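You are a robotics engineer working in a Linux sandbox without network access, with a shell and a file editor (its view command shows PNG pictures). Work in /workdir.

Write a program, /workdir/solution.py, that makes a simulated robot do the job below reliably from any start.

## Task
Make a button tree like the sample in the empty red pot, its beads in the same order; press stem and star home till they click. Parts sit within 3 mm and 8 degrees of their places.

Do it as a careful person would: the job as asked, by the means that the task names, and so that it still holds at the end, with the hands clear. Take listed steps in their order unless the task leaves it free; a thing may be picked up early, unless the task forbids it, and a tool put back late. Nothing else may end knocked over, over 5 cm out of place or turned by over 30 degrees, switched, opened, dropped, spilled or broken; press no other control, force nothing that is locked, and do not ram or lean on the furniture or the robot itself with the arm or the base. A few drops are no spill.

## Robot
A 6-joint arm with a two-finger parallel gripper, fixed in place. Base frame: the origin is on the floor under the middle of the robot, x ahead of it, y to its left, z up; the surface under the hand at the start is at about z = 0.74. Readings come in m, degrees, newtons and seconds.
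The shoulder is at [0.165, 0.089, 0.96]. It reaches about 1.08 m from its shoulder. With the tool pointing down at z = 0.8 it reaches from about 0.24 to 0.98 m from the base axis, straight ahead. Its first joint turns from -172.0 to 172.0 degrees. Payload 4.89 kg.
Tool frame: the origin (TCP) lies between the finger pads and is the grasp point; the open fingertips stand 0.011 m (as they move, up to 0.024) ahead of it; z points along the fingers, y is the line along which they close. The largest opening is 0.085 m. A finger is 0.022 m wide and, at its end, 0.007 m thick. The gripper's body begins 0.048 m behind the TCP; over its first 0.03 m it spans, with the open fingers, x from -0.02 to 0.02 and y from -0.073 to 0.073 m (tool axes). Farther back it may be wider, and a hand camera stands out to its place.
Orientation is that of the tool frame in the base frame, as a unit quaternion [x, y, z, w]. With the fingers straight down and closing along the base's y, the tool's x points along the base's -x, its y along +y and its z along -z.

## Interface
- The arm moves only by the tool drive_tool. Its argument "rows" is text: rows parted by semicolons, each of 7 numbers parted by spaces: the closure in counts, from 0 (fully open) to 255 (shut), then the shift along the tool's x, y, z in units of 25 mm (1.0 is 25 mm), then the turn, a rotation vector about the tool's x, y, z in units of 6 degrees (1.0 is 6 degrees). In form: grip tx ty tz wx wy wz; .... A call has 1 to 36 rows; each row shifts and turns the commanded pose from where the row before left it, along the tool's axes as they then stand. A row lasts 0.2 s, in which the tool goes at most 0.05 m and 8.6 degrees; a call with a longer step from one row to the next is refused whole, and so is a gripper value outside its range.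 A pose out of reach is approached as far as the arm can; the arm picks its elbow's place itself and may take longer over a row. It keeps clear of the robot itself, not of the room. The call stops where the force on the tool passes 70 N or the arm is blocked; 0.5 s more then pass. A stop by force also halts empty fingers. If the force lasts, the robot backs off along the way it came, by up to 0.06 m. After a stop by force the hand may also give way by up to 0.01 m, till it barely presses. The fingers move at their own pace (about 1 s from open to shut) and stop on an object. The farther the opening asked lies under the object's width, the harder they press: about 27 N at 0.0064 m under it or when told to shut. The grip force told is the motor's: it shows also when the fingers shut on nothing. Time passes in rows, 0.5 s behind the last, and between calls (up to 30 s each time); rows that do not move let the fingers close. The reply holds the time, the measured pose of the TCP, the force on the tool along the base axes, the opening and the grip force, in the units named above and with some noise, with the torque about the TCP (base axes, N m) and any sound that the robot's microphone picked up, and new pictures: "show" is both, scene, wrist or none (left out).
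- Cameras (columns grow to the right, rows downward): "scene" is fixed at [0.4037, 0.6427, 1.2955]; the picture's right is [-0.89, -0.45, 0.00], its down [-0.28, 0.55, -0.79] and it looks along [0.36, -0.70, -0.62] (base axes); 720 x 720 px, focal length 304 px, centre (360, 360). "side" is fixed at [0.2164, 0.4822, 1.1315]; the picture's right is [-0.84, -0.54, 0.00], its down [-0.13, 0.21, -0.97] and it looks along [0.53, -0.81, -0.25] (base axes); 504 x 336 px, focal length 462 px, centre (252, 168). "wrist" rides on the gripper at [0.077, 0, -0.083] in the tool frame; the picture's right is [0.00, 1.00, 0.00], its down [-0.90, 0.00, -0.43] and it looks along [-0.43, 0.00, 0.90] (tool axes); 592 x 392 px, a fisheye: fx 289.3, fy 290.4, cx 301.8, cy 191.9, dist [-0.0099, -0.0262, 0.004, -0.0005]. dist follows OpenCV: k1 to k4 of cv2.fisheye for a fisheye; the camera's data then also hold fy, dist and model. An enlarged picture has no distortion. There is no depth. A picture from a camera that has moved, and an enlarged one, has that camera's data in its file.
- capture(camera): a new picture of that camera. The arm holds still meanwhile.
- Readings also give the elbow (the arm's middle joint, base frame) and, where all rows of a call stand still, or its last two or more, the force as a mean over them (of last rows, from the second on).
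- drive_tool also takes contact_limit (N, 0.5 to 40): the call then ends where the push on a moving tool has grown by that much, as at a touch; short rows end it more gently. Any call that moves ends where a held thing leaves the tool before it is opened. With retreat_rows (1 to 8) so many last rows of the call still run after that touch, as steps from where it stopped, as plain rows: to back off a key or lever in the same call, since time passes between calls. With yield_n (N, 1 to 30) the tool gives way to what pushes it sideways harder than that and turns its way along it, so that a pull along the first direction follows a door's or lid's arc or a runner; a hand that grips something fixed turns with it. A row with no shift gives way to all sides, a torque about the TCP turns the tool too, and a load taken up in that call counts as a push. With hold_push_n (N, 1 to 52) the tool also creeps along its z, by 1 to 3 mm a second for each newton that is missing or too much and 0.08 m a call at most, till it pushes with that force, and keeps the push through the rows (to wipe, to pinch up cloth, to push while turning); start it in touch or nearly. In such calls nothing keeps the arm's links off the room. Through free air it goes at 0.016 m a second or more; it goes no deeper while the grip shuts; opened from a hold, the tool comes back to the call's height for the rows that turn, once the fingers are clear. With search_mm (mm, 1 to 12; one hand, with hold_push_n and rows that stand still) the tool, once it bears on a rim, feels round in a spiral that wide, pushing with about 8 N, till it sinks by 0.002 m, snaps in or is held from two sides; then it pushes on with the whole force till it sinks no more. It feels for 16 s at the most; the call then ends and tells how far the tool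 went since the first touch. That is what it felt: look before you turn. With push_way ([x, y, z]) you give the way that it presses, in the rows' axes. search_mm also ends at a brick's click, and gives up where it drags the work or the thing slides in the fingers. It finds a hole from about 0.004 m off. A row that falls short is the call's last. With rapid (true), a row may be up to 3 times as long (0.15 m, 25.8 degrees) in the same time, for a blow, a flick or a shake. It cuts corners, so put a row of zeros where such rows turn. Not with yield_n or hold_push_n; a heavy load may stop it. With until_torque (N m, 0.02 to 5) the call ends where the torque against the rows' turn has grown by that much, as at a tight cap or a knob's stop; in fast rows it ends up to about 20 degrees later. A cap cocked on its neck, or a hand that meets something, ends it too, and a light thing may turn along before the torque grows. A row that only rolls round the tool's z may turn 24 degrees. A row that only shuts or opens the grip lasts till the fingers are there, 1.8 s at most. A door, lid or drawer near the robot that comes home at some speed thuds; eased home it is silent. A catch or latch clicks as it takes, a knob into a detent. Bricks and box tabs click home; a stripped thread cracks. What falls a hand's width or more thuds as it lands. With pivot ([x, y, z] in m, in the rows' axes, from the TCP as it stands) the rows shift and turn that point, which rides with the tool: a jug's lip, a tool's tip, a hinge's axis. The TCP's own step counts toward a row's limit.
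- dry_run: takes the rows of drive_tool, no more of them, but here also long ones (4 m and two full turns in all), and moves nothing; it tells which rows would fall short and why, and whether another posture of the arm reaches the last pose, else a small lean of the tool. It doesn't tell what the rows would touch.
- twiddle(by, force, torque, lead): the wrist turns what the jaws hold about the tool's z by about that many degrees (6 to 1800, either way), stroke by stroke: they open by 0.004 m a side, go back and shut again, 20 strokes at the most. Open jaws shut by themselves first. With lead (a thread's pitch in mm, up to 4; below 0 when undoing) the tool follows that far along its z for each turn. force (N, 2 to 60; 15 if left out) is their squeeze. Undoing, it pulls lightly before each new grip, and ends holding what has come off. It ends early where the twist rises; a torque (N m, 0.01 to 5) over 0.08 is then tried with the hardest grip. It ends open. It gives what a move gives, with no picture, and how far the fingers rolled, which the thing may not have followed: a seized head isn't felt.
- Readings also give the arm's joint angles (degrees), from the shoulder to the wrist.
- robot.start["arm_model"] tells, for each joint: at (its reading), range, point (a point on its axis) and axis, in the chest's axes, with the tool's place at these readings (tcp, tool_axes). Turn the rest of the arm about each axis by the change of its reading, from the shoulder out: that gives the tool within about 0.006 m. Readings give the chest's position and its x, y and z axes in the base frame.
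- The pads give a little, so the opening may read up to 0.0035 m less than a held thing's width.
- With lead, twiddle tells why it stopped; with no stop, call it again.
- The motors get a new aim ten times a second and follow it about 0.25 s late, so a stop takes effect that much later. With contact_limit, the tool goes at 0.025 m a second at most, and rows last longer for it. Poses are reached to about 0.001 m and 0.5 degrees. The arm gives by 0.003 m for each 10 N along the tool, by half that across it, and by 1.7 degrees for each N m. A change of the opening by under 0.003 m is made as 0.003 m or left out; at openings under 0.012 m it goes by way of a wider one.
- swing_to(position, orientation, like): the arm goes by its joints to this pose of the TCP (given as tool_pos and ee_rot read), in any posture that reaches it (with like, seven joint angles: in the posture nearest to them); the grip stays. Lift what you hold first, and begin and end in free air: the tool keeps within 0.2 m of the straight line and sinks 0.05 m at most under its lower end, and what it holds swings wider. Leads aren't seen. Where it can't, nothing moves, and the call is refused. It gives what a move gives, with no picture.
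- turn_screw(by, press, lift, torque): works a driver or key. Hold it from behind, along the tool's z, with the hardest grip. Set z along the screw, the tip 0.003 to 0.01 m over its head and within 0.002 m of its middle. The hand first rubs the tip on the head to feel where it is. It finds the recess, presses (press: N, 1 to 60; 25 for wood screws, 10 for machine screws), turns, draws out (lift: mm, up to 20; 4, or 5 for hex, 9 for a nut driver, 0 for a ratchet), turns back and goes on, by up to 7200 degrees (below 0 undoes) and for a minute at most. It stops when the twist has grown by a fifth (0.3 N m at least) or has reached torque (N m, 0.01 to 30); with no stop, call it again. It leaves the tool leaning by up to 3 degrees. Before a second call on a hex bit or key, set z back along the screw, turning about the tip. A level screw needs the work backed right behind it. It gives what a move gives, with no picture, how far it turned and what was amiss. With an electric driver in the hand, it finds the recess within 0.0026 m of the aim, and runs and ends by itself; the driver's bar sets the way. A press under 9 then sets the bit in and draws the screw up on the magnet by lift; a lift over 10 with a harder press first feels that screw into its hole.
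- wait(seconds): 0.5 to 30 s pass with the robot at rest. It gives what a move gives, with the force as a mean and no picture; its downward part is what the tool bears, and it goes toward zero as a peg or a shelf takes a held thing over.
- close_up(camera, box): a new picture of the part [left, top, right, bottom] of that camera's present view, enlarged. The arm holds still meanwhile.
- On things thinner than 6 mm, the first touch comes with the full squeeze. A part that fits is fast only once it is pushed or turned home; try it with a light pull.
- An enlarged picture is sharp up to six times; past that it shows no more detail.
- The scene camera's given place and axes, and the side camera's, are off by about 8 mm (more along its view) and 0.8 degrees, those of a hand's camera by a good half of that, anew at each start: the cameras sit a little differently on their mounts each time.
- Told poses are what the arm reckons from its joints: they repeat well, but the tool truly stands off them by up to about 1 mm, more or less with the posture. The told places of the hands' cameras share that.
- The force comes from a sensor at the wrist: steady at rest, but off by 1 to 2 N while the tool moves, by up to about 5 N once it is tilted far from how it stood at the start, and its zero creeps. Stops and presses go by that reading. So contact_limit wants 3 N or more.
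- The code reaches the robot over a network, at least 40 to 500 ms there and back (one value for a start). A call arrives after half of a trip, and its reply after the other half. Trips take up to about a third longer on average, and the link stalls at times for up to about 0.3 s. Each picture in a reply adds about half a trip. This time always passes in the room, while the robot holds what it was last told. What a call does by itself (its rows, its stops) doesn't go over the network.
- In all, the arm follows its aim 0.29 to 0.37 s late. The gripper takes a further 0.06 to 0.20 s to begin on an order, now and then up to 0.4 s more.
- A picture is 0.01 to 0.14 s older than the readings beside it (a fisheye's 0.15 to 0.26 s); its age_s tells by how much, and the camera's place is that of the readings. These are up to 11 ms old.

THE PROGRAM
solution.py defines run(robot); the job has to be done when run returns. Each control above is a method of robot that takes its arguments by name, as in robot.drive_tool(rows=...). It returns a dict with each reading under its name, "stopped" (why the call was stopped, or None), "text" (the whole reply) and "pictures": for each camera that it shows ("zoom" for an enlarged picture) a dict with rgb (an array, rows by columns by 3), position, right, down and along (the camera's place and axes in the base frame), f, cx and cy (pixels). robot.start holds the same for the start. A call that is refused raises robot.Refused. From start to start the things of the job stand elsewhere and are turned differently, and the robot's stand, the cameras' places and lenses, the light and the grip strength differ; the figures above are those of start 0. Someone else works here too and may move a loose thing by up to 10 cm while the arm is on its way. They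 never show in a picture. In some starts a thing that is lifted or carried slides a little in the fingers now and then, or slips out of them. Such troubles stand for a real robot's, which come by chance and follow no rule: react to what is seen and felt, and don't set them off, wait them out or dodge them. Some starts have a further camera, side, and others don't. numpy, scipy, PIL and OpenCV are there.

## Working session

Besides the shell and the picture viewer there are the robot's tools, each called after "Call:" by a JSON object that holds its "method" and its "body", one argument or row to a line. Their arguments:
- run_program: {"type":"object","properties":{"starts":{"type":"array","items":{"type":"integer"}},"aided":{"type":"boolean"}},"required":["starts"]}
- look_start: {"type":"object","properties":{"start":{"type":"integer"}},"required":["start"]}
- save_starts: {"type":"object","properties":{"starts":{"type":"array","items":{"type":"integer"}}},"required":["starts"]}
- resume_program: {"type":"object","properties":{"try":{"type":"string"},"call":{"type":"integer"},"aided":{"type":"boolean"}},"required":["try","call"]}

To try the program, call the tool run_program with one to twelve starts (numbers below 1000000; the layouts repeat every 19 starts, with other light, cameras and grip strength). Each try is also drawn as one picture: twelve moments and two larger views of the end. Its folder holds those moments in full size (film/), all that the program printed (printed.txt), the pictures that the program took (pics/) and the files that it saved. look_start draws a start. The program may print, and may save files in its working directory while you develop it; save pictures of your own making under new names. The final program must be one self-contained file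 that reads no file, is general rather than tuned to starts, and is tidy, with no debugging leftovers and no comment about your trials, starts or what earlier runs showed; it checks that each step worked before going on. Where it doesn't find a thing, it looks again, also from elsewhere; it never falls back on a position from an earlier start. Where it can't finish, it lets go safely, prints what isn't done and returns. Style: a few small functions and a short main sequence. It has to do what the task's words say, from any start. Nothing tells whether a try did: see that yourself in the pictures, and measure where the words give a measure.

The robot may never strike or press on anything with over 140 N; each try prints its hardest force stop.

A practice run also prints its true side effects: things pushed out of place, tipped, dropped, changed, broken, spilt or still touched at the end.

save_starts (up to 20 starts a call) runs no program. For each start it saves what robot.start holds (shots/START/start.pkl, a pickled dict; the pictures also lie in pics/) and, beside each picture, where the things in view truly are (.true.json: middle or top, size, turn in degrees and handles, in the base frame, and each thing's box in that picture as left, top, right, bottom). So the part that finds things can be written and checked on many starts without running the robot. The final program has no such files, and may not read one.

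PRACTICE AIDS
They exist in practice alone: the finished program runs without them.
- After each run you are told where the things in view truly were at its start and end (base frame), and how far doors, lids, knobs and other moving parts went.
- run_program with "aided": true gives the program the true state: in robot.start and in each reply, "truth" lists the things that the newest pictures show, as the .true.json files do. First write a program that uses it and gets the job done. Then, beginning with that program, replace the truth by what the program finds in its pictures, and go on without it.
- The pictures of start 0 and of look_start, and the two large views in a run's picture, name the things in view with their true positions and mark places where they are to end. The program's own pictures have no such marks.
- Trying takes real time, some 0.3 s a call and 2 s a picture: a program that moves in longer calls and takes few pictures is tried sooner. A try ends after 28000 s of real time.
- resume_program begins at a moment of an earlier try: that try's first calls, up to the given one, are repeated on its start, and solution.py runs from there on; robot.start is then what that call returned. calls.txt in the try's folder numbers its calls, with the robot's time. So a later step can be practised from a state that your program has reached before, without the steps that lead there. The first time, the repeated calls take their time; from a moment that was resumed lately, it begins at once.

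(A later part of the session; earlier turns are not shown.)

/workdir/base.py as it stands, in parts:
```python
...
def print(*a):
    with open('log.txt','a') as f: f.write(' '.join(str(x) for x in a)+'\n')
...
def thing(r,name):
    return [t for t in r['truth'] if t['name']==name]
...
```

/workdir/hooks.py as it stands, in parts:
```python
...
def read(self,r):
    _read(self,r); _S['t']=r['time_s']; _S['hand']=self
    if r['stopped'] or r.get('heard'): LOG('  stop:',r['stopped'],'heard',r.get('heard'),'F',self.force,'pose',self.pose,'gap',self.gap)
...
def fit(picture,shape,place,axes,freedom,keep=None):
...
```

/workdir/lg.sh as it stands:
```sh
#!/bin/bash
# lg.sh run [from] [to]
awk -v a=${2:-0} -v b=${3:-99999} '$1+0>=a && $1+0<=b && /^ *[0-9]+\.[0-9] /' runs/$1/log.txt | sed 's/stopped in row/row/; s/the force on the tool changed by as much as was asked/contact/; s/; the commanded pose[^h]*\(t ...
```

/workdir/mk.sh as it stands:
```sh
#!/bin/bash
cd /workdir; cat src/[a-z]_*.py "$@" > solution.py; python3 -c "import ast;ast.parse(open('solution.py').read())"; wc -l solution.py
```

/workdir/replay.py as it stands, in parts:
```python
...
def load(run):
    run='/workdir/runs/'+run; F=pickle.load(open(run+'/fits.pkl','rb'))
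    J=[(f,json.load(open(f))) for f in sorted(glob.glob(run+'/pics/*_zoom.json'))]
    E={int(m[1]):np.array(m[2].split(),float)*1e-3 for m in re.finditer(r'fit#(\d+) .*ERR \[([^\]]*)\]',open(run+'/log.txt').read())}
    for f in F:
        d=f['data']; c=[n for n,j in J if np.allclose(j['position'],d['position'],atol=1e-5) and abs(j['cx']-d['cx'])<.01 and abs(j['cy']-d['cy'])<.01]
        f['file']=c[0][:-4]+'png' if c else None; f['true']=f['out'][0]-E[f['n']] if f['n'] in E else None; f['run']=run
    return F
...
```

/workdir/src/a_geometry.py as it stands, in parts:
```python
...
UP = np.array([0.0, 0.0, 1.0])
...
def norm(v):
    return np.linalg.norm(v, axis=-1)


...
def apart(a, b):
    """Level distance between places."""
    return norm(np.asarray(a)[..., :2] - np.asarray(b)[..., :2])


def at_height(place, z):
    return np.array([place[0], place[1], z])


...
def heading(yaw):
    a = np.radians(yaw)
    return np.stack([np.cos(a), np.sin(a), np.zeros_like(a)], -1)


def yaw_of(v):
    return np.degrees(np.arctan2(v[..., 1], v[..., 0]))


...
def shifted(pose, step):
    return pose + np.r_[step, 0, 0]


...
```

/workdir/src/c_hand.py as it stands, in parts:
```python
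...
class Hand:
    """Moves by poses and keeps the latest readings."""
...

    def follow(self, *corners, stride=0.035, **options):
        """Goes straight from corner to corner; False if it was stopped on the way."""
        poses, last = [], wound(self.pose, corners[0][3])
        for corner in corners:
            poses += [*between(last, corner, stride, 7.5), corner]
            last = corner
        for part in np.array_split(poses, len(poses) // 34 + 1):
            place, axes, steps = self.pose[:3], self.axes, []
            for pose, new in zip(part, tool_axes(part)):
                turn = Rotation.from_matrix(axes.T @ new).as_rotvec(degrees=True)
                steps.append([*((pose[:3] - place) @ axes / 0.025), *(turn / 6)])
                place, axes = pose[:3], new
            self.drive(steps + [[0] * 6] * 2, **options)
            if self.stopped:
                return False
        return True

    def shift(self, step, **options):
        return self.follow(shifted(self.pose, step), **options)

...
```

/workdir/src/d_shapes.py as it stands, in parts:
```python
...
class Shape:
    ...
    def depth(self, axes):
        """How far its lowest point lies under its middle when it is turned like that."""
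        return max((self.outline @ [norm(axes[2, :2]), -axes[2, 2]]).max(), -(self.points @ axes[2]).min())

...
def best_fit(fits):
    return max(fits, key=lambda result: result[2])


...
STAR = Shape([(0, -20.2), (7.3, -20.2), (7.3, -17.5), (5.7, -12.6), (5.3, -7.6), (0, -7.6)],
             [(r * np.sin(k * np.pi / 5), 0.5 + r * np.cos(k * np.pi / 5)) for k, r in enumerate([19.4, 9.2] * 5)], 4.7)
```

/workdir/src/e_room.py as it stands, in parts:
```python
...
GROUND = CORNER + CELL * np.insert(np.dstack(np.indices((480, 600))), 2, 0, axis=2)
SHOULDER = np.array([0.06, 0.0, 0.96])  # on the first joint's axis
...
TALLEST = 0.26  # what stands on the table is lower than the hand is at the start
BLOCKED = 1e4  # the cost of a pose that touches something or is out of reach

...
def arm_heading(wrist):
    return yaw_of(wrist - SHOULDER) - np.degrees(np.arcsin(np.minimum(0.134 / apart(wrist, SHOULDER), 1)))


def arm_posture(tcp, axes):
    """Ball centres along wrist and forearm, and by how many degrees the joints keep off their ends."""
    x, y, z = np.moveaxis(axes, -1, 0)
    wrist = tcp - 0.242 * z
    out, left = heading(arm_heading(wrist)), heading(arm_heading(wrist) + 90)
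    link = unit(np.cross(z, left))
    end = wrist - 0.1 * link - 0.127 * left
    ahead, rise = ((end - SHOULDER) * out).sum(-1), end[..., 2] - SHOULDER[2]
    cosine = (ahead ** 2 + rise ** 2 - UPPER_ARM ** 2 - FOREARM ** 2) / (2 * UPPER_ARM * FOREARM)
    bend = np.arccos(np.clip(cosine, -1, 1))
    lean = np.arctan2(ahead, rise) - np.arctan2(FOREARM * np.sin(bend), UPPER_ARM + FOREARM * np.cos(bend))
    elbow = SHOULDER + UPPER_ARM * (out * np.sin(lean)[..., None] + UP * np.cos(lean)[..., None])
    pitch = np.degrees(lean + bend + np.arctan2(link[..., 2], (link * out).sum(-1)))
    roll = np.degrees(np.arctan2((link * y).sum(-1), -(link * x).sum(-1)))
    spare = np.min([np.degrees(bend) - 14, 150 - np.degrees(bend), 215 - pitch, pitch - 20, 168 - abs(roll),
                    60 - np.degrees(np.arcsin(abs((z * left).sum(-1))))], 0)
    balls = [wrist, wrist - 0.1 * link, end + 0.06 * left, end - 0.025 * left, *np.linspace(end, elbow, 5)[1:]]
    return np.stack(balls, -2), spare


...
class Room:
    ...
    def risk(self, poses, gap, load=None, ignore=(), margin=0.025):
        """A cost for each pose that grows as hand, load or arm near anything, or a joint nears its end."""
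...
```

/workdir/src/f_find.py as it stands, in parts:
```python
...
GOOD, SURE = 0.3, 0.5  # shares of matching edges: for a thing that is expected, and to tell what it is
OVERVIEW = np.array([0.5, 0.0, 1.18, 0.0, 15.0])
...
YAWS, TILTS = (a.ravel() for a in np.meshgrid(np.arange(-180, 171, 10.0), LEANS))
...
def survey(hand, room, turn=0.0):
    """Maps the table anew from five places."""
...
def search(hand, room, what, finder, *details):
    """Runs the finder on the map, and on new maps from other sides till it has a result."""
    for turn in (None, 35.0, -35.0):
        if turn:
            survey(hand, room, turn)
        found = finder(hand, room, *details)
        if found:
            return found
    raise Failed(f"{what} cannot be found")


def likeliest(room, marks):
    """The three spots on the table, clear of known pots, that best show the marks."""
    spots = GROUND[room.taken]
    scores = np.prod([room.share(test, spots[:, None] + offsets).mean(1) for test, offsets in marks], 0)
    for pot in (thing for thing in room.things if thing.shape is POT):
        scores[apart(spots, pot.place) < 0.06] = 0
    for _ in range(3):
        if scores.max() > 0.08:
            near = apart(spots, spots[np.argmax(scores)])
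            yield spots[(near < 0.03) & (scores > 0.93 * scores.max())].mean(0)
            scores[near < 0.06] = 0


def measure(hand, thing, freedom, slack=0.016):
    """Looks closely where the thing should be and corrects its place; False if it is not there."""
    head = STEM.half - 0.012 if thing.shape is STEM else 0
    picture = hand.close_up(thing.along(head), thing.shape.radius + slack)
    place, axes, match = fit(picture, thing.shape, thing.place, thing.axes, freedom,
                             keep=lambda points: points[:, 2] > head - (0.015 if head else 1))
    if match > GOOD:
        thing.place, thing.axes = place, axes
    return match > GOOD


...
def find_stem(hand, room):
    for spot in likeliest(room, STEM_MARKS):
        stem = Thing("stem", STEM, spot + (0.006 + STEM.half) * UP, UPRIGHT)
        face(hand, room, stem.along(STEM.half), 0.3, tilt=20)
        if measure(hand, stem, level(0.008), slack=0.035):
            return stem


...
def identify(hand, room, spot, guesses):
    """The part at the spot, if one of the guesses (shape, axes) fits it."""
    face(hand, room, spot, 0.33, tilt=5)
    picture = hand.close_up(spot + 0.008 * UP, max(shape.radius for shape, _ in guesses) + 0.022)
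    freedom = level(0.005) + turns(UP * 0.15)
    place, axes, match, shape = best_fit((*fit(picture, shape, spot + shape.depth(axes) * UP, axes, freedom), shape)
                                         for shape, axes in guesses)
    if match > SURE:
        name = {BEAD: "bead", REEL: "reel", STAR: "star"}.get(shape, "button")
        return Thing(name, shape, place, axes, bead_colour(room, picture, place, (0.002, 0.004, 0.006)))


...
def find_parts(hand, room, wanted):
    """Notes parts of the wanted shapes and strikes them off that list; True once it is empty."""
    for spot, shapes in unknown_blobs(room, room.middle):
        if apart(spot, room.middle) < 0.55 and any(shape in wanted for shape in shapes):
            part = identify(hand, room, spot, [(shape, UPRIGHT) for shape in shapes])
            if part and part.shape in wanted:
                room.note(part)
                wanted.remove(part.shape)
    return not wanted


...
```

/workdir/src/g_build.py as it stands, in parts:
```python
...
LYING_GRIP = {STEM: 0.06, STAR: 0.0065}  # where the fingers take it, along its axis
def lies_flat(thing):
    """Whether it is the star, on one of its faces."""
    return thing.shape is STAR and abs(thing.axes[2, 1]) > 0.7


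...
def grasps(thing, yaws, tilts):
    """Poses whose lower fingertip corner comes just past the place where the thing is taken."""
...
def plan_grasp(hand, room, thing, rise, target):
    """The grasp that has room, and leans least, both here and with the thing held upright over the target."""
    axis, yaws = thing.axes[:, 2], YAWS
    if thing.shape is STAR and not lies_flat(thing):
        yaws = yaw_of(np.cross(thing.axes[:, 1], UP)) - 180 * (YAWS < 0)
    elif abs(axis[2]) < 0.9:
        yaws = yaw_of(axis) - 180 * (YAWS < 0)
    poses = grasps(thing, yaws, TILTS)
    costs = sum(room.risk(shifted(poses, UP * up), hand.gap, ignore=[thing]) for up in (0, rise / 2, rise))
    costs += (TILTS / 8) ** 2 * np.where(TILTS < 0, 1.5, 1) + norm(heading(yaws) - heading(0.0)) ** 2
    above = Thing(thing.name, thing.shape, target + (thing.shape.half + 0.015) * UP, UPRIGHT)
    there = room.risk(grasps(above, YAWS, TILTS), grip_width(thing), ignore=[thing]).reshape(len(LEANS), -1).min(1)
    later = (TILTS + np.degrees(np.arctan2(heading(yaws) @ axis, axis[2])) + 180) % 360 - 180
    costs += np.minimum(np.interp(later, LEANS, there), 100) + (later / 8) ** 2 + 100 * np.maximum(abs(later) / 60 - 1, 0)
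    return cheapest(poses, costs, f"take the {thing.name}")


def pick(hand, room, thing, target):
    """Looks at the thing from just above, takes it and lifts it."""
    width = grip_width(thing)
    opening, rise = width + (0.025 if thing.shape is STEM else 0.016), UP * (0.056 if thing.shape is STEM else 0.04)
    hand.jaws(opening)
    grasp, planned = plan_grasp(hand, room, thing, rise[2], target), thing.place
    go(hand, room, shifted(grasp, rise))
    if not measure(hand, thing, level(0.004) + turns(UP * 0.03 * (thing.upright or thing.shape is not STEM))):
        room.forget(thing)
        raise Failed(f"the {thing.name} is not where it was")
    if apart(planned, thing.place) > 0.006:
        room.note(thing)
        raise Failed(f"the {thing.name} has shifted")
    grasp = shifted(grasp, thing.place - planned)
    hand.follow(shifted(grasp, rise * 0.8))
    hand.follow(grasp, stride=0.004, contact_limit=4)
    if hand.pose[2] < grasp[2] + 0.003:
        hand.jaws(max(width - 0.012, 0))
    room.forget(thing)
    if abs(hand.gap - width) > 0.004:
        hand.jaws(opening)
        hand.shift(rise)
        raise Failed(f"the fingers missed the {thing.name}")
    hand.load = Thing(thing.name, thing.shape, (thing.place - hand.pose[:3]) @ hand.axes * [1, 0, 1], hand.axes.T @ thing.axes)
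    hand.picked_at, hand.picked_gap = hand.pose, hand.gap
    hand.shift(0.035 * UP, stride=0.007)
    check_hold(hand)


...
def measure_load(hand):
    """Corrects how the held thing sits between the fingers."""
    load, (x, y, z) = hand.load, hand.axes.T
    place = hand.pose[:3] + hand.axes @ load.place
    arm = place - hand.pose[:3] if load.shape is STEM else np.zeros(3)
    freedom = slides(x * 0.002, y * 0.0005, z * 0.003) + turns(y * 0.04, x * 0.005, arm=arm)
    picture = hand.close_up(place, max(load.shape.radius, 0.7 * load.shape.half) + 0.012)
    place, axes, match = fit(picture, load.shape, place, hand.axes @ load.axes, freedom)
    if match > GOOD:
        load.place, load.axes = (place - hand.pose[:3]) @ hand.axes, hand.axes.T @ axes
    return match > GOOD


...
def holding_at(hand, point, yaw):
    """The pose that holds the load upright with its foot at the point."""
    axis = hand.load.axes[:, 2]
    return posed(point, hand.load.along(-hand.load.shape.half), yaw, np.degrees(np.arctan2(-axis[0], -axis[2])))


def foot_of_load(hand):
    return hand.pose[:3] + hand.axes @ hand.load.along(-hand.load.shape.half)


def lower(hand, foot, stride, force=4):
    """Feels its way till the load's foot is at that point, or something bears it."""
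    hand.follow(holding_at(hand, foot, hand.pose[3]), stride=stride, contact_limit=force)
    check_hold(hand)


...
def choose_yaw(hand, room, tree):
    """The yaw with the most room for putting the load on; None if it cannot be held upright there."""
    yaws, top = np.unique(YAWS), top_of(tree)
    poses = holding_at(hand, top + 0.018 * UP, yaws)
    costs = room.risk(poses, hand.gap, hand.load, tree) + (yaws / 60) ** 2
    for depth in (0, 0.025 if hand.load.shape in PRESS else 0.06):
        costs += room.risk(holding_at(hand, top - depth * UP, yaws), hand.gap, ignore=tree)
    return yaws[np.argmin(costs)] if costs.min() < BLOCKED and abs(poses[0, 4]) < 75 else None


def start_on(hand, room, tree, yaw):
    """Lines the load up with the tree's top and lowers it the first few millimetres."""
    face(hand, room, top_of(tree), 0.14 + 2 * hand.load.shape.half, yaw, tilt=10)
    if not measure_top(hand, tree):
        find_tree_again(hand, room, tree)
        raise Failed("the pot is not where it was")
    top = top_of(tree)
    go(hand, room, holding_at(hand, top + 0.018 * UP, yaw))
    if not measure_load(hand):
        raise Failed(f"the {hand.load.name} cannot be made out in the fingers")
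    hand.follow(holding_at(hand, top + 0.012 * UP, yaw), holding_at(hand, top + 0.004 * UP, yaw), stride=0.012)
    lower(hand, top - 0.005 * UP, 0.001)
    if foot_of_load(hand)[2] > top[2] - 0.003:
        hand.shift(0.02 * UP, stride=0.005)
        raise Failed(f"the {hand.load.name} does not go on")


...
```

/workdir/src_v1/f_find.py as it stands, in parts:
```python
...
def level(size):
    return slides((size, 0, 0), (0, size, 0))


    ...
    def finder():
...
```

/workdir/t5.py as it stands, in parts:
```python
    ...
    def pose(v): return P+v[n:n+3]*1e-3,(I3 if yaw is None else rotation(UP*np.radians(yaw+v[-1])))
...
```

Call:
{"method": "run_program", "body": {
  "starts": [6],
  "aided": true
}}

```text
start 6: the program ran to its end; ended at 120 s after 32 calls; force stops 0; side effects: none; picture: runs/015_start6/film.png
truly, at the start (base frame, m): empty tree pot middle [0.691, -0.168, 0.763], turned 13.0 degrees; trunk reel middle [0.501, -0.257, 0.753], turned -16.0 degrees; largest tree button middle [0.373, -0.396, 0.745], turned 164.0 degrees; barrel bead middle [0.814, -0.103, 0.748], turned -10.0 degrees; large tree button middle [0.771, -0.284, 0.745], turned 177.0 degrees; barrel bead middle [0.67, -0.056, 0.748], turned -147.0 degrees; medium tree button middle [0.847, -0.335, 0.745], turned -152.0 degrees; barrel bead middle [0.554, -0.079, 0.748], turned 149.0 degrees; small tree button middle [0.627, -0.294, 0.744], turned 65.0 degrees; barrel bead middle [0.524, -0.176, 0.748], turned 10.0 degrees; smallest tree button middle [0.444, -0.255, 0.744], turned 151.0 degrees; barrel bead middle [0.614, -0.348, 0.748], turned 68.0 degrees; tree stem middle [0.704, -0.449, 0.839], turned -111.0 degrees; tree star middle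 [0.656, -0.43, 0.786], turned -111.0 degrees; stem holder middle [0.68, -0.439, 0.757], turned -111.0 degrees
truly, at the end (base frame, m): empty tree pot middle [0.691, -0.168, 0.763], turned 13.0 degrees; trunk reel middle [0.501, -0.257, 0.753], turned -16.0 degrees; largest tree button middle [0.373, -0.396, 0.745], turned 164.0 degrees; barrel bead middle [0.814, -0.103, 0.748], turned -10.0 degrees; large tree button middle [0.771, -0.284, 0.745], turned 177.0 degrees; barrel bead middle [0.67, -0.056, 0.748], turned -147.0 degrees; medium tree button middle [0.847, -0.335, 0.745], turned -152.0 degrees; barrel bead middle [0.554, -0.079, 0.748], turned 149.0 degrees; small tree button middle [0.627, -0.294, 0.744], turned 65.0 degrees; barrel bead middle [0.524, -0.176, 0.748], turned 10.0 degrees; smallest tree button middle [0.444, -0.255, 0.744], turned 151.0 degrees; barrel bead middle [0.614, -0.348, 0.748], turned 68.0 degrees; tree stem middle [0.704, -0.449, 0.839], turned -111.0 degrees; tree star middle [0.656, -0.43, 0.786], turned -111.0 degrees
-45 1.18 20 [  0.259  -0.2     1.181 -44.882  20.148] (-48.1, -87.5) [-87.6, -48.1, 0.0, 117.4, 84.3, 76.4, -40.9] []
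-20 1.18 20 [  0.326  -0.097   1.181 -20.141  19.797] (-47.7, -61.9) [-62.3, -47.6, 0.0, 117.1, 84.1, 76.6, -40.4] []
0 1.18 20 [ 3.4300e-01 -1.0000e-03  1.1790e+00  3.5800e-01  2.0149e+01] (-48.0, -42.5) [-42.6, -48.1, 0.0, 117.7, 84.6, 76.4, -41.1] []
25 1.18 20 [ 0.316  0.119  1.18  24.842 20.142] (-48.2, -17.3) [-17.1, -48.1, 0.0, 117.6, 84.8, 76.8, -40.2] []
50 1.18 20 [ 0.242  0.216  1.18  50.003 20.207] (-48.2, 7.6) [7.5, -48.2, 0.0, 117.7, 84.7, 76.5, -40.7] []
-45 1.0 30 [  0.287  -0.227   0.999 -44.912  30.064] (-51.4, -87.3) [-87.4, -51.5, 0.0, 149.6, 121.2, 70.2, -38.3] []
0 1.0 30 [ 0.381  0.     1.    -0.362 30.018] (-51.1, -41.8) [-41.8, -51.1, 0.0, 149.5, 121.8, 70.6, -37.5] []
-45 0.9 50 [  0.335  -0.272   1.006 -44.827  50.11 ] (-38.1, -86.5) [-86.6, -38.1, 0.0, 158.8, 162.4, 59.2, -29.7] ["rm can: row 17 (row 17: the arm would meet the robot's body; short by 0.005 m and 0.0 degr"]
0 0.9 50 [ 4.4700e-01  1.0000e-03  1.0050e+00 -2.0800e-01  5.0054e+01] (-37.4, -41.1) [-41.3, -37.4, 0.0, 158.7, 163.2, 59.7, -29.1] ["rm can: row 17 (row 17: the arm would meet the robot's body; short by 0.006 m and 0.0 degr"]
```

```bash
cd /workdir && cat > /tmp/probe.py <<'EOF'

def run(robot):
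    hand = Hand(robot)
    hand.follow(shifted(hand.pose, UP * (OVERVIEW[2] - hand.pose[2])), OVERVIEW)
    d=robot.drive_tool
    last={}
    def spy(**k):
        r=d(**k); last['r']=r; return r
    class R: drive_tool=staticmethod(spy)
    hand.robot=R
    for rad in (0.3,0.36,0.45,0.6):
        hand.follow(np.r_[at_height(SHOULDER+rad*heading(0.0),1.25),0,0])
        for h in range(20,91,10):
            hand.follow(np.r_[at_height(SHOULDER+rad*heading(h*1.0),1.25),h,0]); r=last['r']
            if 'reach' in r['text']: break
        print(rad,h,r['joint angles'],[l[40:130] for l in r['text'].split('\n') if 'reach' in l])
        for k in range(h-20,0,-20): hand.follow(np.r_[at_height(SHOULDER+rad*heading(k*1.0),1.25),k,0])
EOF
./mk.sh /tmp/probe.py; python3 -c "
import json,glob,numpy as np
for s in range(19):
    T=json.load(open(glob.glob(f'/workdir/shots/{s}/**/*scene.true.json',recursive=True)[0]))
    T=T if isinstance(T,list) else T['things']
    P=np.array([t['centre'] for t in T if any(k in t['name'] for k in ('tree','bead','reel'))]); m=(P.min(0)+P.max(0))/2
    print(s,len(P),P.min(0)[:2],P.max(0)[:2],np.linalg.norm((P-m)[:,:2],axis=1).max().round(2))
"
```

```text
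1230 solution.py
0 14 [ 0.458 -0.508] [ 0.918 -0.099] 0.31
1 14 [ 0.46  -0.442] [ 0.92  -0.022] 0.31
2 14 [ 0.482 -0.532] [ 0.888 -0.047] 0.32
3 14 [ 0.439 -0.447] [ 0.865 -0.042] 0.29
4 14 [ 0.4   -0.352] [0.888 0.096] 0.33
5 14 [ 0.369 -0.533] [ 0.816 -0.102] 0.28
6 14 [ 0.373 -0.449] [ 0.847 -0.056] 0.28
7 14 [ 0.544 -0.424] [ 0.939 -0.017] 0.22
8 14 [ 0.432 -0.34 ] [0.903 0.078] 0.31
9 14 [ 0.483 -0.477] [ 0.912 -0.032] 0.28
10 14 [ 0.521 -0.409] [ 0.965 -0.011] 0.3
11 14 [ 0.424 -0.315] [0.834 0.097] 0.25
12 14 [ 0.404 -0.415] [ 0.835 -0.002] 0.27
13 14 [ 0.526 -0.448] [0.881 0.019] 0.29
14 14 [ 0.483 -0.387] [ 0.839 -0.031] 0.25
15 14 [ 0.403 -0.391] [0.867 0.08 ] 0.28
16 14 [ 0.399 -0.52 ] [ 0.839 -0.167] 0.28
17 14 [ 0.559 -0.4  ] [0.949 0.035] 0.29
18 14 [ 0.527 -0.494] [ 0.972 -0.06 ] 0.27
```

Call:
{"method": "run_program", "body": {
  "starts": [6],
  "aided": true
}}

```text
start 6: the program ran to its end; ended at 89 s after 45 calls; force stops 0; side effects: none; picture: runs/016_start6/film.png
truly, at the start (base frame, m): empty tree pot middle [0.691, -0.168, 0.763], turned 13.0 degrees; trunk reel middle [0.501, -0.257, 0.753], turned -16.0 degrees; largest tree button middle [0.373, -0.396, 0.745], turned 164.0 degrees; barrel bead middle [0.814, -0.103, 0.748], turned -10.0 degrees; large tree button middle [0.771, -0.284, 0.745], turned 177.0 degrees; barrel bead middle [0.67, -0.056, 0.748], turned -147.0 degrees; medium tree button middle [0.847, -0.335, 0.745], turned -152.0 degrees; barrel bead middle [0.554, -0.079, 0.748], turned 149.0 degrees; small tree button middle [0.627, -0.294, 0.744], turned 65.0 degrees; barrel bead middle [0.524, -0.176, 0.748], turned 10.0 degrees; smallest tree button middle [0.444, -0.255, 0.744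], turned 151.0 degrees; barrel bead middle [0.614, -0.348, 0.748], turned 68.0 degrees; tree stem middle [0.704, -0.449, 0.839], turned -111.0 degrees; tree star middle [0.656, -0.43, 0.786], turned -111.0 degrees; stem holder middle [0.68, -0.439, 0.757], turned -111.0 degrees
truly, at the end (base frame, m): empty tree pot middle [0.691, -0.168, 0.763], turned 13.0 degrees; trunk reel middle [0.501, -0.257, 0.753], turned -16.0 degrees; largest tree button middle [0.373, -0.396, 0.745], turned 164.0 degrees; barrel bead middle [0.814, -0.103, 0.748], turned -10.0 degrees; large tree button middle [0.771, -0.284, 0.745], turned 177.0 degrees; barrel bead middle [0.67, -0.056, 0.748], turned -147.0 degrees; medium tree button middle [0.847, -0.335, 0.745], turned -152.0 degrees; barrel bead middle [0.554, -0.079, 0.748], turned 149.0 degrees; small tree button middle [0.627, -0.294, 0.744], turned 65.0 degrees; barrel bead middle [0.524, -0.176, 0.748], turned 10.0 degrees; smallest tree button middle [0.444, -0.255, 0.744], turned 151.0 degrees; barrel bead middle [0.614, -0.348, 0.748], turned 68.0 degrees; tree stem middle [0.704, -0.449, 0.839], turned -111.0 degrees; tree star middle [0.656, -0.43, 0.786], turned -111.0 degrees
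0.3 60 [31.4, -26.9, 0.0, 93.9, 66.8, 90.1, -26.5] ["rm can: row 2 (row 2: the arm would meet the robot's body; short by 0.011 m and 2.0 degree"]
0.36 70 [40.0, -18.7, 0.0, 89.4, 70.7, 90.1, -21.8] ["rm can: row 1 (row 1: the arm would meet the robot's body; short by 0.02 m and 3.0 degrees"]
0.45 90 [72.7, -6.3, 0.0, 80.0, 73.5, 90.0, -17.4] []
0.6 90 [77.1, 15.3, 0.0, 56.5, 71.8, 89.9, -13.0] []
```

```bash
cd /workdir && for r in 012_start1 012_start3 012_start4 013_start5 013_start7 013_start8; do echo == $r; ./lg.sh $r | awk '/add \(.stem/{f=1} /add \(.reel/{f=0} f' | grep -E "foot off|POT|STEM|stop|Failed" | cut -c1-150 | tail -14; done
```

```text
== 012_start1
 154.3 fit#77 STEM m=0.60 at [ 0.8245 -0.3644 0.839 ] moved [0.2 0.2 0. ] ax [0. 0.] ERR [0.5 0.6 0. ] tilt 0
 167.4 fit#78 POT m=0.73 at [ 0.7319 -0.164 0.763 ] moved [0. 0.2 0. ] ax [0. 0.] ERR [-0.1 1. 0. ] tilt 0
 170.4 fit#79 STEM m=0.70 at [ 0.7334 -0.1624 0.8972] moved [ 0.4 0.8 -0.2] ax [-0.3 -0.1] ERR [ 0.4 0.6 -0.8] tilt 0
 174.8 stop: row 8: contact heard None F [ 0.4 -0.3 1. ] pose [ 0.7299 -0.1652 0.9609 0.1235 4.4716] gap 0.0082
 177.1 !!! start_on Failed: the stem does not go on
 177.1 !!! put_on Failed: the stem does not go on
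 179.6 fit#80 POT m=0.74 at [ 0.7318 -0.1642 0.763 ] moved [-0. -0.2 0. ] ax [0. 0.] ERR [-0.2 0.8 0. ] tilt 0
 182.6 fit#81 STEM m=0.71 at [ 0.7316 -0.1646 0.8969] moved [ 0. -0.2 -0.2] ax [-0.1 -0.1] ERR [ 0.6 1.4 -0.1] tilt 0
 190.6 stop: row 9: contact heard None F [0.5 0.3 1.1] pose [ 0.7294 -0.1647 0.9444 0.2245 4.5856] gap 0.0082
 194.2 stop: row 15: contact heard snap F [ 0.8 -0.1 1.6] pose [ 0.7302 -0.1638 0.9368 0.2196 4.6999] gap 0.0082
 203.2 fit#82 STEM m=0.58 at [ 0.7304 -0.1632 0.8558] moved [-1.4 1. 0.8] ax [0. 0.] ERR [-1.6 1.8 0.8] tilt 0
== 012_start3
 182.1 fit#76 STEM m=0.55 at [ 0.6874 -0.3268 0.839 ] moved [0.4 0.4 0. ] ax [0. 0.] ERR [ 0.4 -2.8 0. ] tilt 0
 197.1 fit#77 POT m=0.73 at [ 0.4392 -0.0606 0.763 ] moved [-0.3 -0.4 0. ] ax [0. 0.] ERR [ 0.2 -2.6 0. ] tilt 0
 200.3 fit#78 STEM m=0.69 at [ 0.4399 -0.0621 0.8963] moved [ 0.6 -1.3 -0.9] ax [ 0.4 -0.1] ERR [ 0.9 -2.1 -1.7] tilt 0
 208.9 stop: row 9: contact heard None F [-0.04 0.13 4.46] pose [ 0.4387 -0.0589 0.9429 0.1146 -0.2292] gap 0.008
 212.5 stop: row 14: contact heard snap F [0.3 0.1 1.4] pose [ 0.4394 -0.0591 0.9355 0.1146 -0.0001] gap 0.008
 222.1 fit#79 STEM m=0.55 at [ 0.4392 -0.0596 0.854 ] moved [ 0. 1. -1.] ax [0. 0.] ERR [ 0.2 -1.6 -1. ] tilt 0
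== 012_start4
 157.4 fit#76 STEM m=0.59 at [ 0.7308 -0.2601 0.839 ] moved [ 0. -0.1 0. ] ax [0. 0.] ERR [-1.2 -0.1 0. ] tilt 0
 170.9 fit#77 POT m=0.71 at [ 0.6328 -0.0365 0.763 ] moved [-0.1 -0.3 0. ] ax [0. 0.] ERR [-1.2 -0.5 0. ] tilt 0
 174.0 fit#78 STEM m=0.69 at [ 0.6331 -0.0355 0.8972] moved [-0.3 -0.5 -0.5] ax [-0. -0.2] ERR [-0.9 -0.5 -0.8] tilt 0
 181.9 stop: row 9: contact heard None F [-0.5 -0.5 0.1] pose [ 0.631 -0.0353 0.9459 0.1145 5.0438] gap 0.0075
 185.7 stop: row 16: contact heard snap F [ 0.1 -0.3 0.7] pose [ 0.6313 -0.0357 0.9377 0.1196 5.1584] gap 0.0075
 194.4 fit#79 STEM m=0.56 at [ 0.633 -0.036 0.8545] moved [ 0.2 0.4 -0.5] ax [0. 0.] ERR [-1. -0. -0.5] tilt 0
== 013_start5
 231.2 fit#84 POT m=0.73 at [ 0.8683 -0.2066 0.763 ] moved [0. 0.1 0. ] ax [0. 0.] ERR [0.3 2.4 0. ] tilt 0
 234.4 fit#85 STEM m=0.71 at [ 0.8706 -0.2051 0.896 ] moved [ 1.6 1.8 -1.4] ax [0.2 0. ] ERR [ 1.6 1.9 -1. ] tilt 0
 239.7 stop: row 10: contact heard None F [-0.1 0. 0.7] pose [ 0.8637 -0.2088 0.9615 -0.3434 5.1582] gap 0.0076
 239.7 -> foot off [-0.8 -0.5 3.7] F [-0.1 0. 0.7]
 242.1 !!! start_on Failed: the stem does not go on
 242.1 !!! put_on Failed: the stem does not go on
 244.8 fit#86 POT m=0.74 at [ 0.8684 -0.2067 0.763 ] moved [ 0.2 -0.2 0. ] ax [0. 0.] ERR [0.4 2.3 0. ] tilt 0
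 248.0 fit#87 STEM m=0.74 at [ 0.8681 -0.2069 0.897 ] moved [-0.3 0. 0.1] ax [-0.2 0.1] ERR [ 1.1 2.1 -1. ] tilt 0
 253.9 -> foot off [ 1. -0.1 0.3] F [-0.15 -0.27 0.13]
 256.8 stop: row 11: contact heard None F [-0.34 -0.41 3.63] pose [ 0.8646 -0.2087 0.9448 0.2395 5.2733] gap 0.0076
 256.8 -> foot off [-1. 0.4 1.1] F [-0.34 -0.41 3.63]
 261.1 stop: row 18: contact heard snap F [-0.64 0.03 11.65] pose [ 0.8646 -0.2088 0.937 0.2397 5.3877] gap 0.0076
 261.1 -> foot off [-0.7 0.3 7.3] F [-0.64 0.03 11.65]
 270.4 fit#88 STEM m=0.55 at [ 0.867 -0.2071 0.8571] moved [-1.4 -0.4 2.1] ax [0. 0.] ERR [-1. 1.9 1.1] tilt 0
== 013_start7
 157.7 fit#75 STEM m=0.57 at [ 0.7628 -0.4261 0.839 ] moved [ 0.4 -0.3 0. ] ax [0. 0.] ERR [ 0.8 -2.1 0. ] tilt 0
 172.2 fit#76 POT m=0.70 at [ 0.8005 -0.1806 0.763 ] moved [-0.1 0.3 0. ] ax [0. 0.] ERR [-0.5 -1.6 0. ] tilt 0
 175.6 fit#77 STEM m=0.68 at [ 0.7989 -0.1818 0.8948] moved [-0.6 -0.3 -1.6] ax [0.6 0.3] ERR [ 0.9 -1.8 -1.2] tilt 1
 181.7 -> foot off [-0.6 0.5 0.4] F [-0.31 0.49 -0.21]
 184.7 -> foot off [-0.7 0.1 1. ] F [0.15 0.77 3.38]
 189.4 stop: None heard snap F [-0.59 0.67 13.81] pose [ 0.7946 -0.1797 0.9369 -0.0305 15.2879] gap 0.0079
 189.4 -> foot off [ 2.4 -0.7 6.8] F [-0.59 0.67 13.81]
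 199.1 fit#78 STEM m=0.58 at [ 0.7994 -0.18 0.857 ] moved [-1.2 0.6 2. ] ax [0. 0.] ERR [-0.6 -2. 2. ] tilt 0
== 013_start8
 218.3 fit#79 STEM m=0.02 at [ 1.0115 -0.1213 0.839 ] moved [-3.5 -1.3 0. ] ax [0. 0.] ERR [298.5 -93.3 95. ] tilt 90
 222.6 fit#80 STEM m=0.27 at [ 0.7498 -0.1837 0.839 ] moved [-31.9 -32. 0. ] ax [0. 0.] ERR [ 36.8 -155.7 95. ] tilt 90
 227.9 fit#81 STEM m=0.59 at [ 0.7127 -0.0289 0.7431] moved [ 2.7 -1.4 -0.9] ax [ 12.5 -55.9] ERR [-0.3 -0.9 -0.9] tilt 90
 227.9 fit#82 STEM m=0.73 at [ 0.7127 -0.0287 0.7423] moved [ 2.7 -1.2 -1.7] ax [-12.6 55.9] ERR [-0.3 -0.7 -1.7] tilt 90
 232.4 fit#83 STEM m=0.54 at [ 0.7127 -0.0286 0.7424] moved [0. 0.1 0.2] ax [-12.6 55.9] ERR [-0.3 -0.6 -1.6] tilt 90
 240.5 fit#84 STEM m=0.55 at [ 0.7124 -0.0283 0.7424] moved [-0.3 0.3 0. ] ax [-12.6 55.9] ERR [-0.6 -0.3 -1.6] tilt 90
 255.6 fit#85 POT m=0.44 at [ 0.8303 -0.0025 0.763 ] moved [-0.2 -0.2 0. ] ax [0. 0.] ERR [-0.7 -0.5 0. ] tilt 0
 260.2 fit#86 STEM m=0.68 at [0.8367 0.0005 0.8993] moved [6.1 3.1 2.2] ax [-3.6 -2.5] ERR [0.7 0.5 0.3] tilt 6
 266.2 -> foot off [ 0.3 -0.7 -0.1] F [1.51 1.3 2.48]
 267.9 stop: row 5: contact heard None F [1.2 1.2 1.3] pose [ 0.807 -0.0167 0.932 30.0432 60.3631] gap 0.0076
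 267.9 -> foot off [0.2 1.1 8.4] F [1.2 1.2 1.3]
 273.2 stop: row 23: contact heard snap F [1.2 1.6 3.2] pose [ 0.8073 -0.0172 0.9184 30.2145 60.5135] gap 0.0076
 273.2 -> foot off [ 1.4 -0.1 8.9] F [1.2 1.6 3.2]
 283.1 fit#87 STEM m=0.45 at [ 0.8284 -0.0051 0.8533] moved [-1.8 -2.5 -1.7] ax [0. 0.] ERR [-1.6 -2.1 -1.7] tilt 1
```

```bash
cd /workdir && rm -rf src_v2 && cp -r src src_v2 && python3 - <<'EOF'
import re
def sub(f,a,b):
    s=open('src/'+f).read(); assert s.count(a)==1,(f,a,s.count(a)); open('src/'+f,'w').write(s.replace(a,b))
# arm model
sub('e_room.py','''    spare = np.min([np.degrees(bend) - 14, 150 - np.degrees(bend), 215 - pitch, pitch - 20, 168 - abs(roll),
                    60 - np.degrees(np.arcsin(abs((z * left).sum(-1))))], 0)
''','''    off_body = np.maximum(22 - arm_heading(wrist), np.degrees(lean) + 10)
    spare = np.min([np.degrees(bend) - 14, 150 - np.degrees(bend), 215 - pitch, pitch - 20, 168 - abs(roll),
                    60 - np.degrees(np.arcsin(abs((z * left).sum(-1)))), off_body], 0)
''')
sub('e_room.py','''BLOCKED = 1e4''','''SPREAD = 0.55  # how far from their middle the kit's parts are looked for
BLOCKED = 1e4''')
sub('f_find.py','''        if turn:
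            survey(hand, room, turn)
        found = finder(hand, room, *details)
        if found:
            return found
''','''        try:
            if turn:
                survey(hand, room, turn)
            if found := finder(hand, room, *details):
                return found
        except Failed as trouble:
            print(f"Looking again: {trouble}.")
''')
sub('f_find.py','''    spots = GROUND[room.taken]
''','''    spots = GROUND[room.taken & (apart(GROUND, room.middle) < SPREAD)]
''')
sub('f_find.py','apart(spot, room.middle) < 0.55','apart(spot, room.middle) < SPREAD')
sub('f_find.py','def measure(hand, thing, freedom, slack=0.016):','def measure(hand, thing, freedom, slack=0.016, enough=GOOD):')
sub('f_find.py','''    if match > GOOD:
        thing.place, thing.axes = place, axes
    return match > GOOD
''','''    if match > enough:
        thing.place, thing.axes = place, axes
    return match > enough
''')
sub('f_find.py','level(0.008), slack=0.035)','level(0.008), slack=0.035, enough=0.4)')
sub('f_find.py','''    place, axes, match, shape = best_fit((*fit(picture, shape, spot + shape.depth(axes) * UP, axes, freedom), shape)
                                         for shape, axes in guesses)
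''','''    fits = [(*fit(picture, shape, spot + shape.depth(axes) * UP, axes, freedom), shape) for shape, axes in guesses]
    place, axes, match, shape = max(fits, key=lambda result: result[2] * (1 if result[1][2, 2] > 0.9 else 0.85))
''')
# pure shifts
sub('c_hand.py','''    def follow(self, *corners, stride=0.035, **options):''','''    def follow(self, *corners, stride=0.035, turning=True, **options):''')
sub('c_hand.py','''                turn = Rotation.from_matrix(axes.T @ new).as_rotvec(degrees=True)
''','''                turn = Rotation.from_matrix(axes.T @ new).as_rotvec(degrees=True) * turning
''')
sub('c_hand.py','''shifted(self.pose, step), **options)''','''shifted(self.pose, step), turning=False, **options)''')
sub('g_build.py','''    hand.follow(holding_at(hand, foot, hand.pose[3]), stride=stride, contact_limit=force)
''','''    hand.shift(foot - foot_of_load(hand), stride=stride, contact_limit=force)
''')
sub('g_build.py','''    hand.follow(holding_at(hand, top + 0.012 * UP, yaw), holding_at(hand, top + 0.004 * UP, yaw), stride=0.012)
    lower(hand, top - 0.005 * UP, 0.001)
''','''    hand.follow(holding_at(hand, top + 0.01 * UP, yaw), stride=0.012)
    lower(hand, top + 0.003 * UP, 0.003)
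    lower(hand, top - 0.005 * UP, 0.001)
''')
# rescue grasps
sub('g_build.py','''    axis, yaws = thing.axes[:, 2], YAWS
    if thing.shape is STAR and not lies_flat(thing):
        yaws = yaw_of(np.cross(thing.axes[:, 1], UP)) - 180 * (YAWS < 0)
    elif abs(axis[2]) < 0.9:
        yaws = yaw_of(axis) - 180 * (YAWS < 0)
    poses = grasps(thing, yaws, TILTS)
    costs = sum(room.risk(shifted(poses, UP * up), hand.gap, ignore=[thing]) for up in (0, rise / 2, rise))
''','''    axis, yaws, askew = thing.axes[:, 2], YAWS, 0
    if thing.shape is STAR or abs(axis[2]) < 0.9:
        on_edge = thing.shape is STAR and not lies_flat(thing)
        yaws = YAWS + yaw_of(np.cross(thing.axes[:, 1], UP) if on_edge else axis)
        askew = (YAWS % 180 != 0) * (BLOCKED if thing.shape in LYING_GRIP else BLOCKED / 2)
    poses = grasps(thing, yaws, TILTS)
    costs = askew + sum(room.risk(shifted(poses, UP * up), hand.gap, ignore=[thing]) for up in (0, rise / 2, rise))
''')
sub('g_build.py','''    if abs(hand.gap - width) > 0.004:''','''    if abs(hand.gap - width) > (0.004 if thing.upright or thing.shape in LYING_GRIP else 0.008):''')
sub('g_build.py','''    return yaws[np.argmin(costs)] if costs.min() < BLOCKED and abs(poses[0, 4]) < 75 else None
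''','''    if costs.min() < BLOCKED and abs(poses[0, 4]) < 75 and abs(hand.load.axes[1, 2]) < 0.1:
        return yaws[np.argmin(costs)]
''')
EOF
./mk.sh hooks.py
```

```text
1281 solution.py
```

Call:
{"method": "run_program", "body": {
  "starts": [9,10,11,12,13],
  "aided": true
}}

```text
start 9: the program ran to its end; ended at 726 s after 314 calls; force stops 0; side effects: none; picture: runs/017_start9/film.png
truly, at the start (base frame, m): empty tree pot middle [0.483, -0.135, 0.763], turned -106.0 degrees; trunk reel middle [0.871, -0.032, 0.753], turned -85.0 degrees; largest tree button middle [0.733, -0.192, 0.745], turned 161.0 degrees; barrel bead middle [0.557, -0.274, 0.748], turned -44.0 degrees; large tree button middle [0.646, -0.37, 0.745], turned -18.0 degrees; barrel bead middle [0.855, -0.095, 0.748], turned 33.0 degrees; medium tree button middle [0.619, -0.118, 0.745], turned -43.0 degrees; barrel bead middle [0.912, -0.364, 0.748], turned 46.0 degrees; small tree button middle [0.773, -0.08, 0.744], turned 156.0 degrees; barrel bead middle [0.809, -0.166, 0.748], turned 162.0 degrees; smallest tree button middle [0.605, -0.298, 0.744], turned 1.0 degrees; barrel bead middle [0.573, -0.445, 0.748], turned -71.0 degrees; tree stem middle [0.822, -0.477, 0.839], turned -91.0 degrees; tree star middle [0.77, -0.476, 0.786], turned -91.0 degrees
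truly, at the end (base frame, m): empty tree pot middle [0.483, -0.135, 0.763], turned -106.0 degrees; trunk reel middle [0.483, -0.135, 0.799], turned -74.0 degrees; largest tree button middle [0.483, -0.135, 0.816], turned -152.0 degrees; barrel bead middle [0.483, -0.136, 0.829], turned -14.0 degrees; large tree button middle [0.483, -0.136, 0.841], turned 19.0 degrees; barrel bead middle [0.483, -0.136, 0.853], turned 78.0 degrees; medium tree button middle [0.483, -0.136, 0.866], turned 6.0 degrees; barrel bead middle [0.482, -0.136, 0.878], turned 68.0 degrees; small tree button middle [0.482, -0.136, 0.891], turned -161.0 degrees; barrel bead middle [0.483, -0.136, 0.903], turned -158.0 degrees; smallest tree button middle [0.482, -0.136, 0.916], turned 40.0 degrees; barrel bead middle [0.483, -0.136, 0.928], turned -32.0 degrees; tree stem middle [0.483, -0.135, 0.855], turned 19.0 degrees; tree star middle [0.482, -0.136, 0.958], turned 0.0 degrees
The tree is done.

start 10: the program ran to its end; ended at 735 s after 292 calls; force stops 0; side effects: none; picture: runs/017_start10/film.png
truly, at the start (base frame, m): empty tree pot middle [0.839, -0.208, 0.763], turned 5.0 degrees; trunk reel middle [0.807, -0.079, 0.753], turned -35.0 degrees; largest tree button middle [0.737, -0.278, 0.745], turned -107.0 degrees; barrel bead middle [0.521, -0.147, 0.748], turned 155.0 degrees; large tree button middle [0.622, -0.273, 0.745], turned 73.0 degrees; barrel bead middle [0.76, -0.011, 0.748], turned -108.0 degrees; medium tree button middle [0.659, -0.045, 0.745], turned -172.0 degrees; barrel bead middle [0.675, -0.121, 0.748], turned 152.0 degrees; small tree button middle [0.596, -0.389, 0.744], turned 158.0 degrees; barrel bead middle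 [0.564, -0.205, 0.748], turned -58.0 degrees; smallest tree button middle [0.962, -0.409, 0.744], turned -96.0 degrees; barrel bead middle [0.965, -0.108, 0.748], turned -44.0 degrees; tree stem middle [0.749, -0.4, 0.839], turned -86.0 degrees; tree star middle [0.698, -0.403, 0.786], turned -86.0 degrees; large turntable middle [0.71, 0.118, 0.757], turned -65.0 degrees; stem holder middle [0.724, -0.402, 0.757], turned -86.0 degrees
truly, at the end (base frame, m): empty tree pot middle [0.839, -0.208, 0.763], turned 5.0 degrees; trunk reel middle [0.839, -0.206, 0.799], turned -36.0 degrees; largest tree button middle [0.785, -0.121, 0.744], turned 19.0 degrees; barrel bead middle [0.521, -0.147, 0.748], turned 155.0 degrees; large tree button middle [0.622, -0.273, 0.745], turned 73.0 degrees; barrel bead middle [0.76, -0.011, 0.748], turned -108.0 degrees; medium tree button middle [0.659, -0.045, 0.745], turned -172.0 degrees; barrel bead middle [0.675, -0.121, 0.748], turned 152.0 degrees; small tree button middle [0.596, -0.389, 0.744], turned 158.0 degrees; barrel bead middle [0.564, -0.205, 0.748], turned -58.0 degrees; smallest tree button middle [0.962, -0.409, 0.744], turned -96.0 degrees; barrel bead middle [0.965, -0.108, 0.748], turned -44.0 degrees; tree stem middle [0.839, -0.204, 0.857], turned -46.0 degrees; tree star middle [0.698, -0.403, 0.786], turned -86.0 degrees
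Once more: the pot is not where it was.
Once more: the button slipped out.
Once more: the button had to be turned over.
Once more: the pot is not where it was.
Once more: the pot is not where it was.
Once more: the pot is not where it was.
Once more: the pot is not where it was.
Once more: the pot is not where it was.
Once more: the pot is not where it was.
Once more: the button slipped out.
The tree is not done, as the button could not be put on. 2 of its 13 pieces are on.

start 11: the program ran to its end; ended at 728 s after 316 calls; force stops 0; side effects: none; picture: runs/017_start11/film.png
truly, at the start (base frame, m): empty tree pot middle [0.641, -0.039, 0.763], turned 135.0 degrees; trunk reel middle [0.754, -0.196, 0.753], turned -61.0 degrees; largest tree button middle [0.543, -0.227, 0.745], turned -175.0 degrees; barrel bead middle [0.665, 0.097, 0.748], turned -160.0 degrees; large tree button middle [0.424, -0.254, 0.745], turned 179.0 degrees; barrel bead middle [0.785, 0.001, 0.748], turned -51.0 degrees; medium tree button middle [0.77, 0.071, 0.745], turned -132.0 degrees; barrel bead middle [0.437, -0.001, 0.748], turned -164.0 degrees; small tree button middle [0.557, -0.315, 0.744], turned -24.0 degrees; barrel bead middle [0.771, -0.073, 0.748], turned 5.0 degrees; smallest tree button middle [0.834, -0.179, 0.744], turned -131.0 degrees; barrel bead middle [0.511, -0.012, 0.748], turned -146.0 degrees; tree stem middle [0.765, -0.279, 0.839], turned -101.0 degrees; tree star middle [0.714, -0.268, 0.786], turned -101.0 degrees; large turntable middle [0.61, 0.218, 0.757], turned -65.0 degrees; small turntable middle [0.767, 0.231, 0.754], turned -130.0 degrees
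truly, at the end (base frame, m): empty tree pot middle [0.641, -0.039, 0.763], turned 135.0 degrees; trunk reel middle [0.641, -0.039, 0.799], turned -74.0 degrees; largest tree button middle [0.641, -0.039, 0.816], turned -172.0 degrees; barrel bead middle [0.641, -0.039, 0.829], turned -172.0 degrees; large tree button middle [0.641, -0.039, 0.841], turned -158.0 degrees; barrel bead middle [0.641, -0.039, 0.853], turned -53.0 degrees; medium tree button middle [0.641, -0.039, 0.866], turned -130.0 degrees; barrel bead middle [0.641, -0.039, 0.878], turned -162.0 degrees; small tree button middle [0.641, -0.039, 0.891], turned 36.0 degrees; barrel bead middle [0.642, -0.038, 0.903], turned 4.0 degrees; smallest tree button middle [0.642, -0.038, 0.916], turned -132.0 degrees; barrel bead middle [0.642, -0.038, 0.928], turned -145.0 degrees; tree stem middle [0.641, -0.039, 0.858], turned -62.0 degrees; tree star middle [0.642, -0.038, 0.961], turned 180.0 degrees
The tree is done.

start 12: the program ran to its end; ended at 775 s after 339 calls; force stops 0; side effects: none; picture: runs/017_start12/film.png
truly, at the start (base frame, m): empty tree pot middle [0.732, -0.177, 0.763], turned 98.0 degrees; trunk reel middle [0.835, -0.229, 0.753], turned -13.0 degrees; largest tree button middle [0.776, -0.002, 0.745], turned -57.0 degrees; barrel bead middle [0.642, -0.168, 0.748], turned -140.0 degrees; large tree button middle [0.404, -0.267, 0.745], turned -82.0 degrees; barrel bead middle [0.53, -0.138, 0.748], turned 35.0 degrees; medium tree button middle [0.762, -0.415, 0.745], turned 174.0 degrees; barrel bead middle [0.703, -0.066, 0.748], turned -177.0 degrees; small tree button middle [0.529, -0.247, 0.744], turned -115.0 degrees; barrel bead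 middle [0.611, -0.247, 0.748], turned -25.0 degrees; smallest tree button middle [0.424, -0.389, 0.744], turned 1.0 degrees; barrel bead middle [0.576, -0.09, 0.748], turned -74.0 degrees; tree stem middle [0.753, -0.291, 0.839], turned -53.0 degrees; tree star middle [0.712, -0.322, 0.786], turned -53.0 degrees; large turntable middle [0.61, 0.118, 0.757], turned -65.0 degrees; stem holder middle [0.733, -0.306, 0.757], turned -53.0 degrees
truly, at the end (base frame, m): empty tree pot middle [0.732, -0.177, 0.763], turned 98.0 degrees; trunk reel middle [0.732, -0.177, 0.799], turned 25.0 degrees; largest tree button middle [0.732, -0.176, 0.816], turned -35.0 degrees; barrel bead middle [0.732, -0.177, 0.829], turned -156.0 degrees; large tree button middle [0.732, -0.177, 0.841], turned 114.0 degrees; barrel bead middle [0.732, -0.177, 0.853], turned 54.0 degrees; medium tree button middle [0.732, -0.177, 0.866], turned -106.0 degrees; barrel bead middle [0.732, -0.177, 0.878], turned 179.0 degrees; small tree button middle [0.732, -0.177, 0.891], turned -116.0 degrees; barrel bead middle [0.732, -0.177, 0.903], turned -24.0 degrees; smallest tree button middle [0.732, -0.177, 0.916], turned 21.0 degrees; barrel bead middle [0.732, -0.177, 0.928], turned -77.0 degrees; tree stem middle [0.732, -0.177, 0.855], turned -51.0 degrees; tree star middle [0.732, -0.177, 0.958], turned 0.0 degrees
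Once more: the fingers missed the reel.
The tree is done.

start 13: the program ran to its end; ended at 940 s after 411 calls; force stops 0; side effects: none; picture: runs/017_start13/film.png
truly, at the start (base frame, m): empty tree pot middle [0.748, -0.157, 0.763], turned -4.0 degrees; trunk reel middle [0.881, 0.019, 0.753], turned -82.0 degrees; largest tree button middle [0.652, -0.448, 0.745], turned -107.0 degrees; barrel bead middle [0.549, -0.22, 0.748], turned 43.0 degrees; large tree button middle [0.526, -0.38, 0.745], turned -73.0 degrees; barrel bead middle [0.792, -0.39, 0.748], turned 70.0 degrees; medium tree button middle [0.82, -0.045, 0.745], turned -173.0 degrees; barrel bead middle [0.831, -0.196, 0.748], turned 167.0 degrees; small tree button middle [0.568, -0.137, 0.744], turned -70.0 degrees; barrel bead middle [0.696, -0.272, 0.748], turned -87.0 degrees; smallest tree button middle [0.754, -0.032, 0.744], turned 57.0 degrees; barrel bead middle [0.64, -0.165, 0.748], turned -169.0 degrees; tree stem middle [0.831, -0.29, 0.839], turned -104.0 degrees; tree star middle [0.781, -0.278, 0.786], turned -104.0 degrees; stem holder middle [0.806, -0.284, 0.757], turned -104.0 degrees
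truly, at the end (base frame, m): empty tree pot middle [0.694, -0.144, 0.763], turned 1.0 degrees; trunk reel middle [0.694, -0.144, 0.799], turned -93.0 degrees; largest tree button middle [0.694, -0.144, 0.816], turned -38.0 degrees; barrel bead middle [0.694, -0.145, 0.829], turned 22.0 degrees; large tree button middle [0.694, -0.145, 0.841], turned -72.0 degrees; barrel bead middle [0.694, -0.145, 0.854], turned 131.0 degrees; medium tree button middle [0.82, -0.045, 0.745], turned -173.0 degrees; barrel bead middle [0.831, -0.196, 0.748], turned 167.0 degrees; small tree button middle [0.568, -0.137, 0.744], turned -70.0 degrees; barrel bead middle [0.696, -0.272, 0.748], turned -87.0 degrees; smallest tree button middle [0.754, -0.032, 0.744], turned 57.0 degrees; barrel bead middle [0.64, -0.165, 0.748], turned -169.0 degrees; tree stem middle [0.694, -0.145, 0.855], turned -105.0 degrees; tree star middle [0.781, -0.278, 0.786], turned -104.0 degrees
Once more: the fingers missed the button.
Once more: the fingers missed the button.
Once more: the fingers missed the button.
Once more: the fingers missed the button.
Once more: the fingers missed the button.
Once more: the fingers missed the button.
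Once more: the fingers missed the button.
Once more: the fingers missed the button.
Once more: the fingers missed the button.
Once more: the fingers missed the button.
The tree is not done, as the button could not be put on. 6 of its 13 pieces are on.
```

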